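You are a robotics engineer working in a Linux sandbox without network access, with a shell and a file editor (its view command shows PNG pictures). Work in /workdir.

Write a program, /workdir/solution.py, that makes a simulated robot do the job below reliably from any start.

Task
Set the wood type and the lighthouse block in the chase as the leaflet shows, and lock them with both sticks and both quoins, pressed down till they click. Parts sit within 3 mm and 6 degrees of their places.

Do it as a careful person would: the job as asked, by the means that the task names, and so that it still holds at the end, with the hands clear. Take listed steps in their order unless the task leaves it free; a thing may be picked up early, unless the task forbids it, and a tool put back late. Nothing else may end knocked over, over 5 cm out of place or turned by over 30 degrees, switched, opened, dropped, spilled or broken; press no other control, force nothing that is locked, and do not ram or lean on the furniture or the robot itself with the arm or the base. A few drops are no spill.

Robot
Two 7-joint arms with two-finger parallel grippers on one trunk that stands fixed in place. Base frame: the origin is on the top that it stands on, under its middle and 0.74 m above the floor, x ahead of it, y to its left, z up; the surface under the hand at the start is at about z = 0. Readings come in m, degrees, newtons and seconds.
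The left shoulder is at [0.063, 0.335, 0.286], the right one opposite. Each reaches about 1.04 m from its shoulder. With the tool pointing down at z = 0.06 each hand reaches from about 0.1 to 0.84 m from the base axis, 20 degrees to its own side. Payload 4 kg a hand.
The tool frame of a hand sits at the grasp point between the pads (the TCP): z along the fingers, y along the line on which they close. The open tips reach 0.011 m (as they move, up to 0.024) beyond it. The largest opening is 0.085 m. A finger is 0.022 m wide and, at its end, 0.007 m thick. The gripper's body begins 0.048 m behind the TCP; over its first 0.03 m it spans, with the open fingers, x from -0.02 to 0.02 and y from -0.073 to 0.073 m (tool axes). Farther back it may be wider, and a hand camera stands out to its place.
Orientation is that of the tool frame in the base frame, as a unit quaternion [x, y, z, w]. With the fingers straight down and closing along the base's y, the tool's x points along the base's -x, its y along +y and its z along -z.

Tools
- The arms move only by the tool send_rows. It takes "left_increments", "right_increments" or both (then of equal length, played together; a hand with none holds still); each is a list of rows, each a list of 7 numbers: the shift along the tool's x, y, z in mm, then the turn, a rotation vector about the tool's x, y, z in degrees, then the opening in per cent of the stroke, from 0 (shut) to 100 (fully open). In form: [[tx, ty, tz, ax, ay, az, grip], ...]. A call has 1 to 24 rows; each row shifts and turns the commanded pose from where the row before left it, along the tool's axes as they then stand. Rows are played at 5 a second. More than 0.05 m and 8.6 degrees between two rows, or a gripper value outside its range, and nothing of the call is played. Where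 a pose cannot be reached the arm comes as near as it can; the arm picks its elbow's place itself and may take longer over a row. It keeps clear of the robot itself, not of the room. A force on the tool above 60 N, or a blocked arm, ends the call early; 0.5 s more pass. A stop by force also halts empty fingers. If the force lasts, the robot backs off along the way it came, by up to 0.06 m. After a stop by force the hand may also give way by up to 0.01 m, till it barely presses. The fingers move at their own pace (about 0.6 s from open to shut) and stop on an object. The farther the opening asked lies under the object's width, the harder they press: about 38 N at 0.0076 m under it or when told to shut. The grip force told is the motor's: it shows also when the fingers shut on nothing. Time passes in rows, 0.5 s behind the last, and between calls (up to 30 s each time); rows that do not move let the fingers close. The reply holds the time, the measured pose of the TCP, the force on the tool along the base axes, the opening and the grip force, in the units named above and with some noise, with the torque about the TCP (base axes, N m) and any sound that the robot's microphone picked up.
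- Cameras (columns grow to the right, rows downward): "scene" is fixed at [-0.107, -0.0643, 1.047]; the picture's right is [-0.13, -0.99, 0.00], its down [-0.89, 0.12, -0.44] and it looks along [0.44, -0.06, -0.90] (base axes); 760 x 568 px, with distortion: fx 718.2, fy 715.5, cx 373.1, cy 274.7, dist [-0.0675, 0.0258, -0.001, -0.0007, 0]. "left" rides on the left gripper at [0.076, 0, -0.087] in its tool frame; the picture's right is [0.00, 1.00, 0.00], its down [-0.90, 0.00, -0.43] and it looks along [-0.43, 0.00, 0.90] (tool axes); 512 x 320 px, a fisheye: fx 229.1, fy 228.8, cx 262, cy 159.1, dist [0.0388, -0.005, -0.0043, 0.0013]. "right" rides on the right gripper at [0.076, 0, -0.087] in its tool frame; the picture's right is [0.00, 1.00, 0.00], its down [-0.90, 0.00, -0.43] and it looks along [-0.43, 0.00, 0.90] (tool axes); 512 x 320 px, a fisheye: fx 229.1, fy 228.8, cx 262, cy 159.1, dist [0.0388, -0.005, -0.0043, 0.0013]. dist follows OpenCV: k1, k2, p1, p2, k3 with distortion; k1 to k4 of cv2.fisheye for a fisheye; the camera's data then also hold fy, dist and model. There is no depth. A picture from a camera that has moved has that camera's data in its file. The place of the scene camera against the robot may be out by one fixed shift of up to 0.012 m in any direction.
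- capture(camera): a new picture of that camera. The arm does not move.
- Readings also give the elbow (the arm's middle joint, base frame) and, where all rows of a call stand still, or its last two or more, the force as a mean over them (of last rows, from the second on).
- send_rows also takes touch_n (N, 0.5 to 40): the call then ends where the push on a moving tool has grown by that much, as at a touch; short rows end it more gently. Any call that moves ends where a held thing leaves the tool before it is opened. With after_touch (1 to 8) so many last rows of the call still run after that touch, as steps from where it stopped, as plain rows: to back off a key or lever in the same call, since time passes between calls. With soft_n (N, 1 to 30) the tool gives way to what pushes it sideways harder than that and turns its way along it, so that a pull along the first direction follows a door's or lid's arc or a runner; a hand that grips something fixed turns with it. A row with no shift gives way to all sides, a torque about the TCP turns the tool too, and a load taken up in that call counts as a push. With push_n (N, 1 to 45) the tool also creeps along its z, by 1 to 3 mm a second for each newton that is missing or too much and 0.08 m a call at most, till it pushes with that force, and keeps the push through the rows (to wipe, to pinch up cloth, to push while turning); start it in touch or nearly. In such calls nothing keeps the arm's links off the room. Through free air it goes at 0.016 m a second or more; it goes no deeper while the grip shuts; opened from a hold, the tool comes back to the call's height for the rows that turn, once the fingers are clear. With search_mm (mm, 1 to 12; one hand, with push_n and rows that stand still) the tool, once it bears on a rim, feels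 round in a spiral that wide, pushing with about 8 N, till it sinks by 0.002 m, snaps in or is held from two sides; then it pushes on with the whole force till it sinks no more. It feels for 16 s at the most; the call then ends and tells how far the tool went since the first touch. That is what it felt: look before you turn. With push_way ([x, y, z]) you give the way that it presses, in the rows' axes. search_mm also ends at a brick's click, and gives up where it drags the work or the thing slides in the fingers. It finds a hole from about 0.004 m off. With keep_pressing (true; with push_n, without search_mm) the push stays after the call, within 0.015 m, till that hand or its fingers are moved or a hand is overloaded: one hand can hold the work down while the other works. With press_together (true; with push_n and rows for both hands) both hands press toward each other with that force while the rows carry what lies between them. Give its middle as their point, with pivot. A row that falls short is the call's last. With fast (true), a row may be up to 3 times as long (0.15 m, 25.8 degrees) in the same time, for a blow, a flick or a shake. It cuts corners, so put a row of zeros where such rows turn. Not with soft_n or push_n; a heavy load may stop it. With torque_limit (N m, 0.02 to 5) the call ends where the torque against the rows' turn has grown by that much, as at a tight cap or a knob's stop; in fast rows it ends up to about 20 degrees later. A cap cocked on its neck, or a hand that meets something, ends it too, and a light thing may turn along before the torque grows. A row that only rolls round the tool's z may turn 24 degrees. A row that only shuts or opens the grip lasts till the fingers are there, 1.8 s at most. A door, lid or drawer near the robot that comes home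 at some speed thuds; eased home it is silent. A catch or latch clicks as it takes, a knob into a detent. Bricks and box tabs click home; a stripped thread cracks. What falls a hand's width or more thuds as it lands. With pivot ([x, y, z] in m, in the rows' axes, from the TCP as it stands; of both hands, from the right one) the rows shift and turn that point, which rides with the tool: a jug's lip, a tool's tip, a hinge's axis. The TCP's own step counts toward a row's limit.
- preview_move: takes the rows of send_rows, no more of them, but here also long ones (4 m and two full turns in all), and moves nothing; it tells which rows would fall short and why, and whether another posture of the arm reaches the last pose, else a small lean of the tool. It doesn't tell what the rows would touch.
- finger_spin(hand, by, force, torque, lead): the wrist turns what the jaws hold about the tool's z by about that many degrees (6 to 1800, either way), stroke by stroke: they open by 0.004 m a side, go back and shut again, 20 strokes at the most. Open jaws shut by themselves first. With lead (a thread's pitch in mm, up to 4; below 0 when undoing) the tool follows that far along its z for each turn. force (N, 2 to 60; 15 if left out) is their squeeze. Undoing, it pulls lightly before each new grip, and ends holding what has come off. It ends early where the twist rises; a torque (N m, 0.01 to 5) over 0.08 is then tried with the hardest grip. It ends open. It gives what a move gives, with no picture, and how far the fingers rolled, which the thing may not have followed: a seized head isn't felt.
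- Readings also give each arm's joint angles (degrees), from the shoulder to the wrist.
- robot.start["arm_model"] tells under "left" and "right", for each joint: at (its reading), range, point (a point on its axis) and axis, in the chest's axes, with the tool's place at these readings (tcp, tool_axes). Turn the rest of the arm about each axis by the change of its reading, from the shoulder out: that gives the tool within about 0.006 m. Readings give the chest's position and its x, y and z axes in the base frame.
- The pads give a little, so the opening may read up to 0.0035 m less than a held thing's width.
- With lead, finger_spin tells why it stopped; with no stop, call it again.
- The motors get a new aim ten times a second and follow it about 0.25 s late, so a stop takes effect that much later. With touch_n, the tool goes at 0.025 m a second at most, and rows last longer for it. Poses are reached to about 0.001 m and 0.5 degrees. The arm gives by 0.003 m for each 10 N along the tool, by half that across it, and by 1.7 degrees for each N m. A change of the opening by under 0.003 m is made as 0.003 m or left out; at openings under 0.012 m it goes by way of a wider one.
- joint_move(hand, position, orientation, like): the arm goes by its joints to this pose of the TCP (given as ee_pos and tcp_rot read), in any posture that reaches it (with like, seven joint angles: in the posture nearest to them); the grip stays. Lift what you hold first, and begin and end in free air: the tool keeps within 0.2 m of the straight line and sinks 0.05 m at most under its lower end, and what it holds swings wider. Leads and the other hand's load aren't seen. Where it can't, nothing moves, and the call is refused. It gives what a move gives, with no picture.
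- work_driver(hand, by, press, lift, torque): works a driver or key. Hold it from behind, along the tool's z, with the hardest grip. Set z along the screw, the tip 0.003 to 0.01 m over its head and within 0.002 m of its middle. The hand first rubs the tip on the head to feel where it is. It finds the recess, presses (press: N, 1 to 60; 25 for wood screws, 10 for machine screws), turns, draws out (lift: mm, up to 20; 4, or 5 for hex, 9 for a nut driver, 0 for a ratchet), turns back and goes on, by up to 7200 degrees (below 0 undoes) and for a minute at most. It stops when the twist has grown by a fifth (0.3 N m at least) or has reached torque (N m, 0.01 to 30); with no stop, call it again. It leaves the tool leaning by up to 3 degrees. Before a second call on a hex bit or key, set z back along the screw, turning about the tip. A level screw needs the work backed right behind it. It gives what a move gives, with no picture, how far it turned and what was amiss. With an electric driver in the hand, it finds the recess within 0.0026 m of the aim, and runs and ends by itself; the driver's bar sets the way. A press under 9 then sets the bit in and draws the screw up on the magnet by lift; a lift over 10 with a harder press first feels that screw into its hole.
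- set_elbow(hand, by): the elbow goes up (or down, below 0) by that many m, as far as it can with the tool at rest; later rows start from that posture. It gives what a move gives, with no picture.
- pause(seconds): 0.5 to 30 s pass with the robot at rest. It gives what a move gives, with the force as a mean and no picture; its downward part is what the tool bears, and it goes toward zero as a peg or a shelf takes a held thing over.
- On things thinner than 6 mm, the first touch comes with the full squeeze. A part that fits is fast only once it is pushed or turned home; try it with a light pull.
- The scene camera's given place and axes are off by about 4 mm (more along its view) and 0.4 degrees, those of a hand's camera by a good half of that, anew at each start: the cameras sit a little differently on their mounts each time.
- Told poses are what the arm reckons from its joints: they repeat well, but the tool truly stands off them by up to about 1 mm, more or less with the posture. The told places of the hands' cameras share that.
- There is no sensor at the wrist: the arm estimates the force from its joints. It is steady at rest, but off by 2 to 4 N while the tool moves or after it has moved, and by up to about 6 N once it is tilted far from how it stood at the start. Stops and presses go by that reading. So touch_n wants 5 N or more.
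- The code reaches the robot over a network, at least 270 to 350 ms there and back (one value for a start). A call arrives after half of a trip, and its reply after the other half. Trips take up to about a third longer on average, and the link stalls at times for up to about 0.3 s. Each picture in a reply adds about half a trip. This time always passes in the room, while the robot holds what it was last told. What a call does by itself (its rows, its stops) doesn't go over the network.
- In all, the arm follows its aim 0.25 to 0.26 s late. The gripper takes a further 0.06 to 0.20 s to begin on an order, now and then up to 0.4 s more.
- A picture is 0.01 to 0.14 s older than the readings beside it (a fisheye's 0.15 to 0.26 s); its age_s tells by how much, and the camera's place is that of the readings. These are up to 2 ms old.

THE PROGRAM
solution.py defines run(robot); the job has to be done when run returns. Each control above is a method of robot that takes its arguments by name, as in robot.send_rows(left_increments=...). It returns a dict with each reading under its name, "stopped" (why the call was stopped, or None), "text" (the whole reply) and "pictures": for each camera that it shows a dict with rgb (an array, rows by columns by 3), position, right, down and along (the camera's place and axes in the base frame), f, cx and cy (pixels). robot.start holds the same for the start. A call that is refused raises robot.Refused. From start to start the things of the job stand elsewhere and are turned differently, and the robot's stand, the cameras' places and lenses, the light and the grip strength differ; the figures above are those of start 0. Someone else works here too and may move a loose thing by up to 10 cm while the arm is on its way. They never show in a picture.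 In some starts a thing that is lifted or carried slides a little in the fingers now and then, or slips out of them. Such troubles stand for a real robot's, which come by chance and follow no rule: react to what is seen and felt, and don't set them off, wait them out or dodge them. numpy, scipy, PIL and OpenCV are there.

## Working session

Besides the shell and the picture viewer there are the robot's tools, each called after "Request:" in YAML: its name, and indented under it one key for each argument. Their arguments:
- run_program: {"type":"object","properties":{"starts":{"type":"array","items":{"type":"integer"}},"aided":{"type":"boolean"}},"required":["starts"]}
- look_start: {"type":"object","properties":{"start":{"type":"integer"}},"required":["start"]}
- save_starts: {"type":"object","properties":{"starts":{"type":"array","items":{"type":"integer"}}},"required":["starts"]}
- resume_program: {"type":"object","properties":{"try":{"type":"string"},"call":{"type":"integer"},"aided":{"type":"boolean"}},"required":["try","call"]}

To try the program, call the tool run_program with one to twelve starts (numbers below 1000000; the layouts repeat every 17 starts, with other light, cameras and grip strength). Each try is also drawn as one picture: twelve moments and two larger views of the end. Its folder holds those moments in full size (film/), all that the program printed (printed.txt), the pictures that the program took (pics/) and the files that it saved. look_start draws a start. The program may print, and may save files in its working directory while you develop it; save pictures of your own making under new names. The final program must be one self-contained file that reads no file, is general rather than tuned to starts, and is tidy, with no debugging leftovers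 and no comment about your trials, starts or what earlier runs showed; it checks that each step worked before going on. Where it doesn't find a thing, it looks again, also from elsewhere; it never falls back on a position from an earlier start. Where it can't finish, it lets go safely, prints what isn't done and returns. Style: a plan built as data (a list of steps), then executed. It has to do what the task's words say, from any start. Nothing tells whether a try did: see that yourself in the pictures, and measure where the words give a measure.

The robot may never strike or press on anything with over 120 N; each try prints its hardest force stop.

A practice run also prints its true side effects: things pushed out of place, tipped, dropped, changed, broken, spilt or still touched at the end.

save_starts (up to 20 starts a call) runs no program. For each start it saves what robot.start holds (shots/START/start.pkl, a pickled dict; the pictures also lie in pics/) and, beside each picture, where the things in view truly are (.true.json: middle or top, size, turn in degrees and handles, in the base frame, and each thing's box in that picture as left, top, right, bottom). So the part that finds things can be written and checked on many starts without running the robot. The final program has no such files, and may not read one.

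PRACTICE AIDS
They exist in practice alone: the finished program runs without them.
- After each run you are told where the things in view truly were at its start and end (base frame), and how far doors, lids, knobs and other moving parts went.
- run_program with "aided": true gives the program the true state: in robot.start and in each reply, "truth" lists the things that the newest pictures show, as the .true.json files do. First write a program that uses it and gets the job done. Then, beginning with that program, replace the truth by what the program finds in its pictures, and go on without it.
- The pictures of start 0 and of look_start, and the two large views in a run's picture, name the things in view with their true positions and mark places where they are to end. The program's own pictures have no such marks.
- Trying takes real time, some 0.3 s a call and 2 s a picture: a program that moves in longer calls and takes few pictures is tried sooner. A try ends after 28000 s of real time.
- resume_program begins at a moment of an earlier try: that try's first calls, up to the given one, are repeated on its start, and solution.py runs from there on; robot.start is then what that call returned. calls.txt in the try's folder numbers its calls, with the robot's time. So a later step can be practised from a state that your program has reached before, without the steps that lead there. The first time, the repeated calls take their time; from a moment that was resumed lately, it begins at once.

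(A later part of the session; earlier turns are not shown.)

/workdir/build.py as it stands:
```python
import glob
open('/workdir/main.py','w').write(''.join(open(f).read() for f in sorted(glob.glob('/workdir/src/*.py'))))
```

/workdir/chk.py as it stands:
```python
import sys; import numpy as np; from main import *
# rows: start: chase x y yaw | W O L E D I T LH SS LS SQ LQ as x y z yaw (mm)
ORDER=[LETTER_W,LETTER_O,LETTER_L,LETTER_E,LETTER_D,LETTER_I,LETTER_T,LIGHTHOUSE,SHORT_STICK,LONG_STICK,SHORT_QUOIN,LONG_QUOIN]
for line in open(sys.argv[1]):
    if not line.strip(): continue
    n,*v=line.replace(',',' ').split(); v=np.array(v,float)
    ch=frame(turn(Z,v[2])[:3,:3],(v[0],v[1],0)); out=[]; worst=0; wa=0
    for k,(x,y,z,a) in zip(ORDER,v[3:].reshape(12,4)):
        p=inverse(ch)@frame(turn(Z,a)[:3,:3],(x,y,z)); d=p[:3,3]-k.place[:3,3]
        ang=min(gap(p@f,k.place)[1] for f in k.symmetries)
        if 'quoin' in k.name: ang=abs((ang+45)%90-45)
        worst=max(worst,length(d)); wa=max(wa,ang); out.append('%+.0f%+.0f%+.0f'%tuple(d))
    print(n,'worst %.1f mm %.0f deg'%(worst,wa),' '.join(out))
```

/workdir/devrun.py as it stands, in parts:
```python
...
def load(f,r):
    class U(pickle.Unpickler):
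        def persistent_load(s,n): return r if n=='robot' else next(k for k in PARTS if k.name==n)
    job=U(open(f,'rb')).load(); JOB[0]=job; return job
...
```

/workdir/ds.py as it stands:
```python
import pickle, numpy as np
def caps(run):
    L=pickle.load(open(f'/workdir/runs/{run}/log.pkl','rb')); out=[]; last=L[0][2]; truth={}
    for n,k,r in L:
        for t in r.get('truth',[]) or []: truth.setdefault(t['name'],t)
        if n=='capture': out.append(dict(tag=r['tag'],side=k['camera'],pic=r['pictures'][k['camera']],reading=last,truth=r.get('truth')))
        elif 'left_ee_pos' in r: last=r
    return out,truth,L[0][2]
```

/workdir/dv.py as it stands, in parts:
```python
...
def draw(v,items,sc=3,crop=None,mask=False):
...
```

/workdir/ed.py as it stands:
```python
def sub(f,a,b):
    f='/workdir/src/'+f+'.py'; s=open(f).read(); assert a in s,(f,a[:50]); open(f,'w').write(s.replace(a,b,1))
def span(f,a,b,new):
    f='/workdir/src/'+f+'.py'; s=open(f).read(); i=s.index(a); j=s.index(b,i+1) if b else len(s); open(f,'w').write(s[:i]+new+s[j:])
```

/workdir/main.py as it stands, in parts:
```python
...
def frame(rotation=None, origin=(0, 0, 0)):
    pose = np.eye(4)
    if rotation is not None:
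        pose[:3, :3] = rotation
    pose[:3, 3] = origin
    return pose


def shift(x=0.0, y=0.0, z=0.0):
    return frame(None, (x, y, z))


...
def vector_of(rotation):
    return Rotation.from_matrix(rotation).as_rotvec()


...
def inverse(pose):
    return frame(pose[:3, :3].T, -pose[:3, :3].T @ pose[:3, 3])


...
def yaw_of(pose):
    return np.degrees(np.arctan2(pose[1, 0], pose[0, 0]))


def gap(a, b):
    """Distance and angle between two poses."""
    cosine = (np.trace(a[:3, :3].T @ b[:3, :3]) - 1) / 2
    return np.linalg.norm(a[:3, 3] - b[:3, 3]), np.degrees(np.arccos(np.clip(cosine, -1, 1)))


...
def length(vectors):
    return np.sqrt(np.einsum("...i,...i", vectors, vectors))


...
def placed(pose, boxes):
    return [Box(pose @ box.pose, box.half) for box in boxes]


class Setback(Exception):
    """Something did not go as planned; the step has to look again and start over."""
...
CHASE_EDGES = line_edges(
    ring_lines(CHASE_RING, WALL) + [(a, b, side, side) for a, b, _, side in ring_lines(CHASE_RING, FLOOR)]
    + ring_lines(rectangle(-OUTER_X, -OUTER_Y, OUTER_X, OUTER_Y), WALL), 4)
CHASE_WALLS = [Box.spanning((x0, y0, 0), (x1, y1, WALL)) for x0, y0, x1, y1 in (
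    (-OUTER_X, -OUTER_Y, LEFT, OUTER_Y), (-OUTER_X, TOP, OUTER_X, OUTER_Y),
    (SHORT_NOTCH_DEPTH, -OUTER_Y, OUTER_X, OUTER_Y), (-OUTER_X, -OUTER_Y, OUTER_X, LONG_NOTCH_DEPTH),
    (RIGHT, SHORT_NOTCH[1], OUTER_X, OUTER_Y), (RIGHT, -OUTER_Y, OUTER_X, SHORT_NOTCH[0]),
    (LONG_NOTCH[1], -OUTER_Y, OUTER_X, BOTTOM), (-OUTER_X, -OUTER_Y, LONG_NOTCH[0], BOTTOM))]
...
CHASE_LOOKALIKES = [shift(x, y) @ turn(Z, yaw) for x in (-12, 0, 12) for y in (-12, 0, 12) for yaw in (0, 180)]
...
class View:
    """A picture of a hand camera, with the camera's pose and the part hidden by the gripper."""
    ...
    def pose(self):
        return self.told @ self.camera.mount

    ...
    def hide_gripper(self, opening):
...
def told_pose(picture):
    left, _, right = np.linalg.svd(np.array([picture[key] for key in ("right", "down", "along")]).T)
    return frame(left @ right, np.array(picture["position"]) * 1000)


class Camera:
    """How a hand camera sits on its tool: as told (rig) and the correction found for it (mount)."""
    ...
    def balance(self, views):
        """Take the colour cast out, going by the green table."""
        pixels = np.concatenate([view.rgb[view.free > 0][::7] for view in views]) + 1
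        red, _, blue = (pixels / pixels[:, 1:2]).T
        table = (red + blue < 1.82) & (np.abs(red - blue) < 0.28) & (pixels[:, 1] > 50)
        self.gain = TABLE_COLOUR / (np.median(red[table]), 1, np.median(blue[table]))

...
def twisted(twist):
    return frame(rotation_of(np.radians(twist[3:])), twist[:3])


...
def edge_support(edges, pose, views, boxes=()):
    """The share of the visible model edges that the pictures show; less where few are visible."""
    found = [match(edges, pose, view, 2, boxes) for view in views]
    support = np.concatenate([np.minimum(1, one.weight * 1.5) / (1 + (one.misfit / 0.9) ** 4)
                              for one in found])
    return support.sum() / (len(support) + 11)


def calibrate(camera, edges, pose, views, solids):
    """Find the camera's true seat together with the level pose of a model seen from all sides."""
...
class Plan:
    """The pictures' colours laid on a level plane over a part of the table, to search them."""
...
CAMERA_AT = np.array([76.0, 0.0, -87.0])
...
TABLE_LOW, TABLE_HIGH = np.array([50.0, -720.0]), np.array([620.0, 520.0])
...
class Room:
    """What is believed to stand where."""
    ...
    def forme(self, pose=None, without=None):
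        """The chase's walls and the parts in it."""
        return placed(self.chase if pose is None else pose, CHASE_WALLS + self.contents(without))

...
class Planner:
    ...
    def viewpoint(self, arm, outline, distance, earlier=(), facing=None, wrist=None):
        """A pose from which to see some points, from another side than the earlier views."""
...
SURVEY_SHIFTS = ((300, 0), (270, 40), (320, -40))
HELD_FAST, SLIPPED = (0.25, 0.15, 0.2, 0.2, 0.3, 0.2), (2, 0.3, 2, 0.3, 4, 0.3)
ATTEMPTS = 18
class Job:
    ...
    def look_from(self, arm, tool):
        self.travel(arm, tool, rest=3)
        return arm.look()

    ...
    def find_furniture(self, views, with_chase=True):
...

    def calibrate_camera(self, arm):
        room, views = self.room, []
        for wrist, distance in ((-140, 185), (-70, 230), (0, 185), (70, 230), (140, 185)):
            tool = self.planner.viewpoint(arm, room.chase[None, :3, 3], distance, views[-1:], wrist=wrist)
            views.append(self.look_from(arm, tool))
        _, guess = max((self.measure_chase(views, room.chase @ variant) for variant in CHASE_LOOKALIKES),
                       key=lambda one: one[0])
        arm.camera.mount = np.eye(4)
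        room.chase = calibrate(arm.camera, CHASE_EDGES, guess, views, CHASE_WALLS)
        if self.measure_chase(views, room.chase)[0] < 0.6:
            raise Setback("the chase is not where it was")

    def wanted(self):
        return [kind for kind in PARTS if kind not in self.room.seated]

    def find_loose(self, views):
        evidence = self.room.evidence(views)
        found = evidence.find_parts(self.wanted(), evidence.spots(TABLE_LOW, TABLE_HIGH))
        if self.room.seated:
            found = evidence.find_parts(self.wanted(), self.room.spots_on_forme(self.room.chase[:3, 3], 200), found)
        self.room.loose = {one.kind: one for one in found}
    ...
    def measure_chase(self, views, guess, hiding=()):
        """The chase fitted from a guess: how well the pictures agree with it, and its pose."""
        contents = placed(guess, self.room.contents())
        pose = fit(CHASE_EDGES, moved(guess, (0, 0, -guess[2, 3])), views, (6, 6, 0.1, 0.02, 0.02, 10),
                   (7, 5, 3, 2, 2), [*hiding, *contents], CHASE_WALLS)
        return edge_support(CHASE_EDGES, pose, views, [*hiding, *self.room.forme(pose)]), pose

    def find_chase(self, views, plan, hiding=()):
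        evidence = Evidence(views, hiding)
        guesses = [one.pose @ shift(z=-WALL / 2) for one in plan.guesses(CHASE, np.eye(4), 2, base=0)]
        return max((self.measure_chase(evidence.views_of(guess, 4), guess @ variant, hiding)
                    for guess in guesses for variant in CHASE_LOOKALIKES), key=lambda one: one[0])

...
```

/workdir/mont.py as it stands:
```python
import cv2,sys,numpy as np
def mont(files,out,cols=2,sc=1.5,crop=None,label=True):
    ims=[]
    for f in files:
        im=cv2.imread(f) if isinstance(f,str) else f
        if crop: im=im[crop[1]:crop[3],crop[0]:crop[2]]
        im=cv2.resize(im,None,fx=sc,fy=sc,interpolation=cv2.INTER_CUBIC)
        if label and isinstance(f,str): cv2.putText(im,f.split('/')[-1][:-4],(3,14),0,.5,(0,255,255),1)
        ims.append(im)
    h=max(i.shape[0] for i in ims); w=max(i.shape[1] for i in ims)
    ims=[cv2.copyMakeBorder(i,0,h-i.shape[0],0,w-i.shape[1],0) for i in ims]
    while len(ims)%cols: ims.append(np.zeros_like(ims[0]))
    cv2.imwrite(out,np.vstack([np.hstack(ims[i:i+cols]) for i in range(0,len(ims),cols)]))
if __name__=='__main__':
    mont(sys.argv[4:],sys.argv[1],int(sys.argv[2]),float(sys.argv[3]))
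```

```bash
cd /workdir; cat > e023.txt <<'E'
138 292 -65 -15  235 -13 18 -15  269 -22 18 165  295 -29 18 -15  216 -54 18 -15  242 -61 18 -15  262 -66 18 165  282 -71 18 -15  328 -61 18 -15  362 -69 16 75  277 -100 16 165  377 -73 17 -15  266 -113 17 -15
140 258 -75 150  300 -140 18 150  269 -122 18 150  246 -109 18 150  329 -106 18 150  306 -93 18 150  287 -82 18 150  270 -72 18 150  223 -70 18 150  192 -53 16 60  282 -45 16 -30  178 -45 17 150  295 -36 17 -30
143 284 -186 -98  328 -123 18 -98  323 -158 18 82  319 -185 18 -98  285 -109 18 -98  282 -136 18 -98  279 -157 18 -98  276 -177 18 -98  292 -221 18 -98  288 -256 16 172  247 -175 16 -98  286 -271 17 82  233 -167 17 82
144 249 -78 -39  218 -7 18 -39  246 -29 18 141  266 -46 18 -39  184 -36 18 -39  205 -52 18 -39  221 -66 18 141  237 -79 18 -39  283 -88 18 -39  310 -110 16 -129  220 -103 16 141  322 -120 17 -39  205 -110 17 -39
146 304 -136 180  372 -172 18 180  337 -172 18 0  310 -172 18 180  380 -128 18 180  354 -128 18 180  333 -128 18 0  312 -128 18 180  271 -149 18 179  236 -149 16 -91  310 -98 16 -1  220 -149 17 179  317 -84 17 0
147 300 -150 -90  336 -81 18 -90  336 -117 18 90  335 -143 18 -90  292 -73 18 -90  292 -100 18 -90  292 -121 18 -90  291 -141 18 -90  313 -183 18 -90  313 -218 16 180  262 -144 16 90  313 -234 17 90  247 -137 17 90
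150 234 -72 65  173 -119 18 65  188 -87 18 65  199 -63 18 65  209 -145 18 65  221 -122 18 65  230 -102 18 -115  239 -84 18 65  236 -37 18 65  251 -5 16 -25  266 -94 16 -115  258 9 17 -115  276 -106 17 65
156 291 -76 -173  363 -103 18 -173  328 -107 18 -173  302 -110 18 -173  366 -59 18 -173  340 -62 18 -173  319 -64 18 7  299 -66 18 -173  260 -93 18 -173  225 -97 16 97  293 -37 16 -174  209 -99 17 7  298 -22 17 -173
166 259 -76 172  321 -120 18 172  286 -115 18 -8  260 -111 18 172  336 -78 18 172  309 -74 18 172  288 -71 18 -8  268 -68 18 172  224 -84 18 172  189 -79 16 82  270 -39 16 -8  174 -77 17 172  279 -25 17 -8
171 296 -147 14  221 -129 18 14  255 -120 18 14  281 -114 18 14  223 -173 18 14  249 -167 18 14  270 -162 18 -166  289 -157 18 14  325 -126 18 13  359 -118 16 -77  298 -185 16 13  374 -114 17 -167  295 -201 17 14
E
python chk.py e023.txt | cut -c1-24
cat > q8.py <<'E'
import glob,json,sys,cv2
from main import *
np.set_printoptions(precision=2,suppress=True,linewidth=200)
def pic(f):
    j=json.load(open(f)); j['rgb']=cv2.imread(f[:-4]+'png')[...,::-1]; return j
def files(run): return sorted(f for f in glob.glob('/workdir/runs/%s/pics/*.json'%run) if '/000_' not in f)
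RIG=frame(np.array([(0,1,0),(-0.9,0,-0.43),(-0.43,0,0.9)]).T,CAMERA_AT); u,_,v=np.linalg.svd(RIG[:3,:3]); RIG[:3,:3]=u@v
def cams(F):
    C={}
    for f in F:
        s=f.split('_')[-1][:-5]
        if s not in C: p=pic(f); C[s]=Camera(told_pose(p)@inverse(RIG),p)
    return C
def view(f,C):
    p=pic(f); v=View(p,C[f.split('_')[-1][:-5]]); v.hide_gripper(85); v.raw=p['rgb']; return v
if __name__=='__main__':
    F=files('023_start147')
    print(' '.join(f.split('/')[-1][:5]+'(%d,%d)'%tuple(np.array(json.load(open(f))['position'][:2])*1000) for f in F[:75]))
    ims=[cv2.resize(cv2.imread(f[:-4]+'png'),None,fx=.6,fy=.6,interpolation=cv2.INTER_AREA) for f in F[10:20]]
    cv2.imwrite('v/a.png',np.vstack([np.hstack(ims[:5]),np.hstack(ims[5:])]))
E
python q8.py
```

```text
138 worst 1.6 mm 0 deg -
140 worst 1.8 mm 0 deg -
143 worst 1.4 mm 0 deg -
144 worst 2.2 mm 0 deg -
146 worst 1.8 mm 1 deg +
147 worst 1.8 mm 0 deg -
150 worst 1.9 mm 0 deg -
156 worst 1.8 mm 1 deg +
166 worst 1.1 mm 0 deg +
171 worst 1.7 mm 1 deg -
008_l(300,402) 010_l(299,291) 013_l(299,182) 015_l(300,72) 018_l(300,-37) 023_r(299,-569) 026_r(299,-459) 028_r(300,-350) 031_r(299,-240) 033_r(299,-129) 039_r(295,-144) 042_r(316,-256) 046_r(365,-90) 049_r(212,-76) 051_r(322,-191) 057_l(269,441) 059_l(269,332) 062_l(269,222) 064_l(269,111) 066_l(269,1) 071_r(269,-529) 073_r(269,-420) 076_r(269,-310) 078_r(269,-201) 080_r(270,-89) 088_r(295,-144) 090_r(317,-256) 094_r(365,-89) 096_r(212,-76) 099_r(322,-191) 104_l(319,362) 106_l(319,252) 108_l(320,141) 110_l(319,31) 112_l(319,-77) 117_r(321,-610) 119_r(319,-500) 121_r(319,-391) 124_r(319,-280) 126_r(319,-170) 132_r(292,-144) 135_r(311,-255) 138_r(361,-90) 140_r(207,-74) 143_r(331,-179) 147_l(299,401) 149_l(299,291) 152_l(300,181) 154_l(299,71) 156_l(299,-37)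 161_r(300,-569) 163_r(299,-460) 165_r(299,-350) 167_r(300,-241) 169_r(300,-130) 175_r(295,-144) 177_r(316,-256) 181_r(365,-89) 183_r(211,-76) 185_r(322,-191) 190_l(297,-151) 192_l(404,-110) 194_l(344,-225) 198_l(195,-186) 200_l(351,-148) 203_l(282,219) 209_r(175,245) 214_r(255,-97) 227_r(328,-41) 234_l(216,158) 236_l(104,101) 240_r(114,200) 246_r(406,-132) 259_r(341,-155) 261_r(253,23)
```

View /workdir/v/a.png

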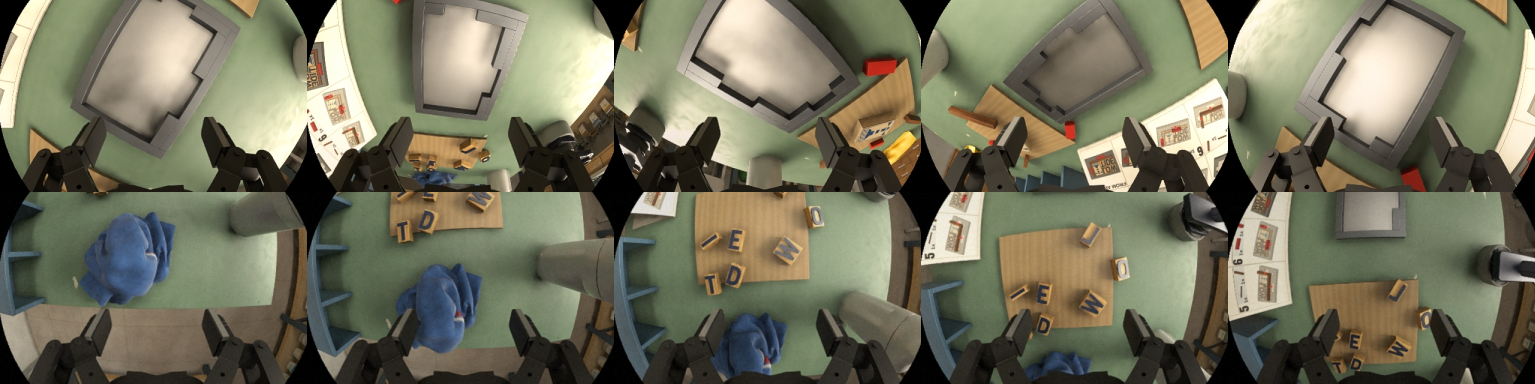

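```bash
cd /workdir; cat > q9.py <<'E'
from q8 import *
from dv import draw
from mont import mont
F=files('023_start147'); C=cams(F)
j=Job.__new__(Job); j.room=room=Room()
out=[]
for a in (0,15,30,45):
    vs=[view(f,C) for f in F[a:a+10]]
    C['left'].balance(vs[:5]); C['right'].balance(vs[5:])
    j.find_furniture(vs); print('survey',room.chase[:3,3],round(yaw_of(room.chase),1))
    views=[view(f,C) for f in F[a+10:a+15]]; cam=C['right']
    T=sorted((j.measure_chase(views, room.chase @ variant) for variant in CHASE_LOOKALIKES),key=lambda one:-one[0])
    print('  tries',[(round(float(s),2),*p[:2,3].round().astype(int).tolist(),round(yaw_of(p))) for s,p in T[:6]])
    cam.mount=np.eye(4)
    ch=calibrate(cam,CHASE_EDGES,T[0][1],views,CHASE_WALLS); s=j.measure_chase(views,ch)[0]
    print('  cal',round(s,2),ch[:3,3],round(yaw_of(ch),1),cam.mount[:3,3],np.degrees(vector_of(cam.mount[:3,:3])),[round(float(edge_support(CHASE_EDGES,ch,[v],room.forme(ch))),2) for v in views])
    if a==0: out=[draw(v,[(CHASE_EDGES,ch,placed(ch,CHASE_WALLS))],2,(ch[:3,3],125),True) for v in views[:3]]
mont(out,'/workdir/v/a.png',3,1)
E
python q9.py
```

```text
survey [ 297.43 -148.02    0.05] -90.2
  tries [(0.3, 307, -145, -90), (0.27, 299, -145, -89), (0.27, 307, -159, -90), (0.23, 299, -159, -90), (0.23, 307, -137, -90), (0.21, 285, -145, -89)]
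  cal 0.33 [ 305.96 -145.92    0.13] -90.4 [ 0.18 -1.11  2.16] [-0.08 -0.02 -0.14] [0.53, 0.39, 0.26, 0.17, 0.24]
survey [ 296.54 -148.11    0.1 ] -90.2
  tries [(0.32, 306, -146, -90), (0.3, 297, -146, -89), (0.27, 306, -160, -90), (0.24, 306, -135, -90), (0.24, 298, -161, -89), (0.22, 284, -146, -89)]
  cal 0.37 [ 305.73 -146.81    0.19] -90.2 [-0.04 -0.78  3.57] [ 0.02 -0.07 -0.12] [0.57, 0.4, 0.41, 0.18, 0.26]
survey [ 293.15 -147.1     0.07] -90.0
  tries [(0.36, 306, -147, -90), (0.29, 296, -147, -90), (0.28, 306, -161, -91), (0.27, 306, -134, -90), (0.24, 306, -147, 90), (0.23, 306, -135, 90)]
  cal 0.36 [ 304.88 -147.29    0.14] -90.2 [ 0.59 -1.33  3.51] [-0.05  0.01 -0.02] [0.61, 0.42, 0.36, 0.07, 0.33]
survey [ 296.89 -147.83    0.04] -90.1
  tries [(0.35, 298, -147, -90), (0.32, 305, -147, -90), (0.28, 298, -161, -90), (0.26, 305, -161, -90), (0.26, 298, -135, -90), (0.25, 305, -135, -90)]
  cal 0.78 [ 299.55 -149.36    0.73] -90.2 [ 2.36 -0.41  7.69] [-0.1   0.43  0.11] [0.83, 0.75, 0.83, 0.61, 0.83]
```

View /workdir/v/a.png

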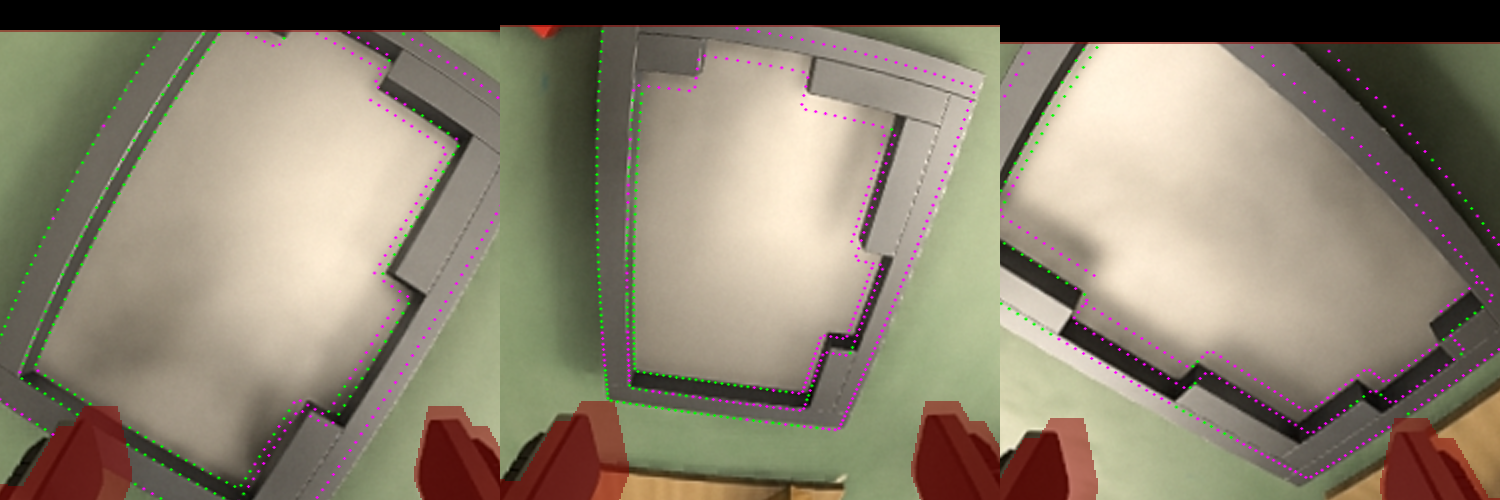

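```bash
cd /workdir; python - <<'E'
from ed import *
span('h_job','    def calibrate_camera(self, arm):','    def wanted(self):','''    def calibrate_camera(self, arm):
        views = []
        for wrist, distance in ((-140, 185), (-70, 230), (0, 185), (70, 230), (140, 185)):
            tool = self.planner.viewpoint(arm, self.room.chase[None, :3, 3], distance, views[-1:], wrist=wrist)
            views.append(self.look_from(arm, tool))
        self.room.chase = self.seat_camera(arm.camera, views)

    def seat_camera(self, camera, views):
        """Fit a camera's seat and the chase together, from one guess after another. Returns the chase's pose."""
        for offset in CAMERA_OFFSETS:
            camera.mount = shift(*offset)
            _, guess = max((self.measure_chase(views, self.room.chase @ variant) for variant in CHASE_LOOKALIKES),
                           key=lambda one: one[0])
            chase = calibrate(camera, CHASE_EDGES, guess, views, CHASE_WALLS)
            if self.measure_chase(views, chase)[0] >= 0.6:
                return chase
        camera.mount = np.eye(4)
        raise Setback("the chase does not match the pictures")

''')
sub('h_job','HELD_FAST, SLIPPED =','CAMERA_OFFSETS = [(x, y, z) for x, y in ((0, 0), (5, 0), (-5, 0), (0, 5), (0, -5)) for z in (0, 6, -6, 12, -12)]\nHELD_FAST, SLIPPED =')
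E
python build.py; cat > q10.py <<'E'
from q8 import *
import time,main
runs=sorted(d.split('/')[-1] for b in('017','021','023') for d in glob.glob('runs/%s_start*'%b))[int(sys.argv[1])::2]
n=[0]; cal=main.calibrate
def c(*a): n[0]+=1; return cal(*a)
main.calibrate=c
rng=np.random.default_rng(int(sys.argv[1]))
for run in runs:
    F=files(run); C=cams(F); j=Job.__new__(Job); j.room=room=Room()
    if '147' in run: F=F[:15]+F[60:65]
    vs=[view(f,C) for f in F[:10]]; C['left'].balance(vs[:5]); C['right'].balance(vs[5:])
    room.chase=j.find_chase(vs,Plan(vs,TABLE_LOW,TABLE_HIGH,12.0,5.0))[1]; first=room.chase; line=run
    for s,a in(('right',10),('left',15)):
        views=[view(f,C) for f in F[a:a+5]]; cam=C[s]; n[0]=0
        try: ch=j.seat_camera(cam,views)
        except Setback: line+=' FAIL'; continue
        m=cam.mount.copy(); line+=' | %s n%d s%.2f'%(m[:3,3].round(0).astype(int),n[0],j.measure_chase(views,ch)[0])
        true=[v.pose for v in views]; res=[]
        for _ in range(2):
            e=twisted(rng.normal(size=6)*(3.5,3.5,6.5,.35,.35,.35))
            for v,t in zip(views,true): v.told=t@inverse(e)
            n[0]=0; room.chase=first
            try: c2=j.seat_camera(cam,views); res.append('n%d:%.1f/%.1f'%(n[0],gap(c2,ch)[0],gap(cam.mount,e)[0]))
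            except Setback: res.append('FAIL%s'%e[:3,3].round())
        line+=' '+' '.join(res); room.chase=ch
    print(line,flush=True)
E
(timeout 560 python q10.py 0 > q10a.log 2>&1 & timeout 560 python q10.py 1 > q10b.log 2>&1; wait); cat q10a.log q10b.log | cut -c4-
```

```text
_start103 | [-1  0  1] n1 s0.77 n1:0.1/0.5 n2:1.0/2.4 | [-2  0  3] n1 s0.77 n11:0.7/1.0 n1:0.4/1.2
_start115 | [-1 -1 -1] n1 s0.71 n1:0.2/1.3 n1:0.1/0.6 | [ 2  0 -2] n1 s0.77 n2:0.2/0.9 n6:0.2/1.2
_start123 | [ 1 -1 -2] n1 s0.77 FAIL[6. 5. 2.] n1:0.4/0.8 | [ 1  1 -4] n1 s0.72 n2:0.4/1.2 n17:0.1/1.8
_start127 | [ 1 -3 -3] n1 s0.71 n2:0.4/1.2 n16:0.1/0.4 | [ 0  1 -4] n1 s0.77 n1:0.6/1.6 n16:0.0/0.4
_start129 | [ 1 -1 -1] n1 s0.76 n1:0.5/1.4 n2:0.0/1.0 | [0 1 2] n1 s0.78 n11:0.4/0.7 n2:0.1/0.2
_start136 | [ 0  3 -3] n1 s0.78 n2:0.2/0.7 n11:0.3/0.7 | [ 1  0 -2] n1 s0.77 n1:0.3/1.5 n11:0.5/1.5
_start139 | [0 2 0] n1 s0.73 n3:0.2/1.1 n1:0.4/0.7 | [-1  0  0] n1 s0.79 n1:0.5/1.5 n2:0.3/0.6
_start142 | [ 2 -1  4] n1 s0.84 n6:0.1/0.7 n3:0.3/1.1 | [1 3 1] n1 s0.75 n1:0.2/0.7 n16:0.0/0.8
_start148 | [-2  2 -1] n1 s0.68 n1:0.2/1.8 n1:0.3/0.9 | [1 1 1] n1 s0.80 n1:0.0/1.2 n16:0.3/0.7
_start151 | [-1  2  1] n1 s0.71 n5:0.4/1.4 n1:0.3/1.1 | [ 1 -1  1] n1 s0.74 n1:0.3/1.5 n13:0.7/2.5
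_start104 | [-1  0 -1] n1 s0.78 n2:0.2/0.3 n1:0.3/0.6 | [ 2 -1 -1] n1 s0.78 n1:0.2/0.7 n1:0.1/1.2
_start116 | [0 1 2] n1 s0.83 FAIL[-9. -7. -1.] n8:0.2/0.3 | [ 2 -2  0] n1 s0.70 n11:0.0/1.6 n1:0.0/0.2
_start126 | [1 3 1] n1 s0.74 n6:0.0/0.7 n1:0.3/1.5 | [ 2 -2 -5] n1 s0.79 n1:0.3/0.4 n3:0.1/0.9
_start128 | [2 1 0] n1 s0.80 n1:0.1/0.8 n1:0.3/1.1 | [-1  1 -1] n1 s0.76 n1:0.1/0.4 n1:0.2/0.3
_start130 | [ 1 -1  3] n1 s0.80 n1:0.7/1.1 n1:0.0/0.9 | [-1 -1 -3] n1 s0.73 n3:0.3/1.1 n1:0.1/0.7
_start137 | [0 1 1] n1 s0.74 FAIL[  5.  -5. -16.] n1:0.5/0.8 | [1 1 2] n1 s0.78 n1:0.3/0.4 n5:0.2/0.4
_start141 | [ 1 -1 -5] n1 s0.75 n1:0.1/0.4 n1:0.3/1.1 | [-2  0 -1] n1 s0.78 n3:0.3/1.1 n1:0.4/1.5
_start145 | [0 2 2] n1 s0.84 n1:0.0/0.3 n11:0.3/0.6 | [-1  0  0] n1 s0.79 n3:0.2/1.6 n1:0.6/1.0
_start149 | [-1  0 -3] n1 s0.74 n23:0.5/1.6 n22:0.5/1.8 | [3 0 3] n1 s0.78 n3:0.2/1.0 n1:0.1/0.5
_start152 | [ 1 -1 -2] n1 s0.80 n1:0.0/0.2 n1:0.1/0.7 | [ 1  0 -3] n1 s0.79 n11:0.3/0.6 n3:0.1/0.8
_start140 | [ 1 -2 -1] n1 s0.73 n1:0.1/0.9 n2:0.5/1.2 | [2 1 5] n1 s0.78 n1:0.2/0.8 n1:0.4/1.3
_start144 | [0 1 2] n1 s0.80 n21:0.1/0.4 n15:0.2/1.8 | [ 1  2 -1] n1 s0.81 n3:0.0/0.1 n1:0.0/0.3
```

```bash
cd /workdir; python - <<'E'
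from ed import *
span('h_job','CAMERA_OFFSETS = ','HELD_FAST, SLIPPED =','''CAMERA_OFFSETS = sorted(itertools.product((0, 5, -5), (0, 5, -5), (0, 6, -6, 12, -12)),
                        key=lambda offset: length(np.multiply(offset, (2, 2, 1))))
''')
E
python build.py; cat > q11.py <<'E'
from q8 import *
import time
F=files('023_start147'); C=cams(F)
j=Job.__new__(Job); j.room=room=Room(); print(CAMERA_OFFSETS[:8])
for a in (0,15,30,45):
    vs=[view(f,C) for f in F[a:a+10]]; C['right'].mount=np.eye(4)
    C['left'].balance(vs[:5]); C['right'].balance(vs[5:])
    j.find_furniture(vs)
    views=[view(f,C) for f in F[a+10:a+15]]; cam=C['right']; t=time.time()
    ch=j.seat_camera(cam,views); print(ch[:3,3],round(yaw_of(ch),1),cam.mount[:3,3],round(j.measure_chase(views,ch)[0],2),'%.0fs'%(time.time()-t))
E
python q11.py; awk 'length>120' main.py; mkdir -p bak024; cp -r src main.py bak024/; cp main.py solution.py; diff bak021/main.py main.py
```

```text
[(0, 0, 0), (0, 0, 6), (0, 0, -6), (0, 5, 0), (0, -5, 0), (5, 0, 0), (-5, 0, 0), (0, 5, 6)]
[ 299.55 -149.29    0.23] -90.2 [ 2.53 -0.33  8.19] 0.81 4s
[ 299.42 -149.54    0.59] -90.1 [ 2.54 -0.36  7.88] 0.8 4s
[ 299.44 -149.35    0.75] -90.2 [ 2.46 -0.35  7.71] 0.76 4s
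[ 299.51 -149.36    0.41] -90.2 [ 2.36 -0.36  8.11] 0.79 4s
1593a1594,1595
> CAMERA_OFFSETS = sorted(itertools.product((0, 5, -5), (0, 5, -5), (0, 6, -6, 12, -12)),
>                         key=lambda offset: length(np.multiply(offset, (2, 2, 1))))
1710c1712
<         room, views = self.room, []
---
>         views = []
1712c1714
<             tool = self.planner.viewpoint(arm, room.chase[None, :3, 3], distance, views[-1:], wrist=wrist)
---
>             tool = self.planner.viewpoint(arm, self.room.chase[None, :3, 3], distance, views[-1:], wrist=wrist)
1714,1719c1716,1728
<         _, guess = max((self.measure_chase(views, room.chase @ variant) for variant in CHASE_LOOKALIKES),
<                        key=lambda one: one[0])
<         arm.camera.mount = np.eye(4)
<         room.chase = calibrate(arm.camera, CHASE_EDGES, guess, views, CHASE_WALLS)
<         if self.measure_chase(views, room.chase)[0] < 0.6:
<             raise Setback("the chase is not where it was")
---
>         self.room.chase = self.seat_camera(arm.camera, views)
> 
>     def seat_camera(self, camera, views):
>         """Fit a camera's seat and the chase together, from one guess after another. Returns the chase's pose."""
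>         for offset in CAMERA_OFFSETS:
>             camera.mount = shift(*offset)
>             _, guess = max((self.measure_chase(views, self.room.chase @ variant) for variant in CHASE_LOOKALIKES),
>                            key=lambda one: one[0])
>             chase = calibrate(camera, CHASE_EDGES, guess, views, CHASE_WALLS)
>             if self.measure_chase(views, chase)[0] >= 0.6:
>                 return chase
>         camera.mount = np.eye(4)
>         raise Setback("the chase does not match the pictures")
```

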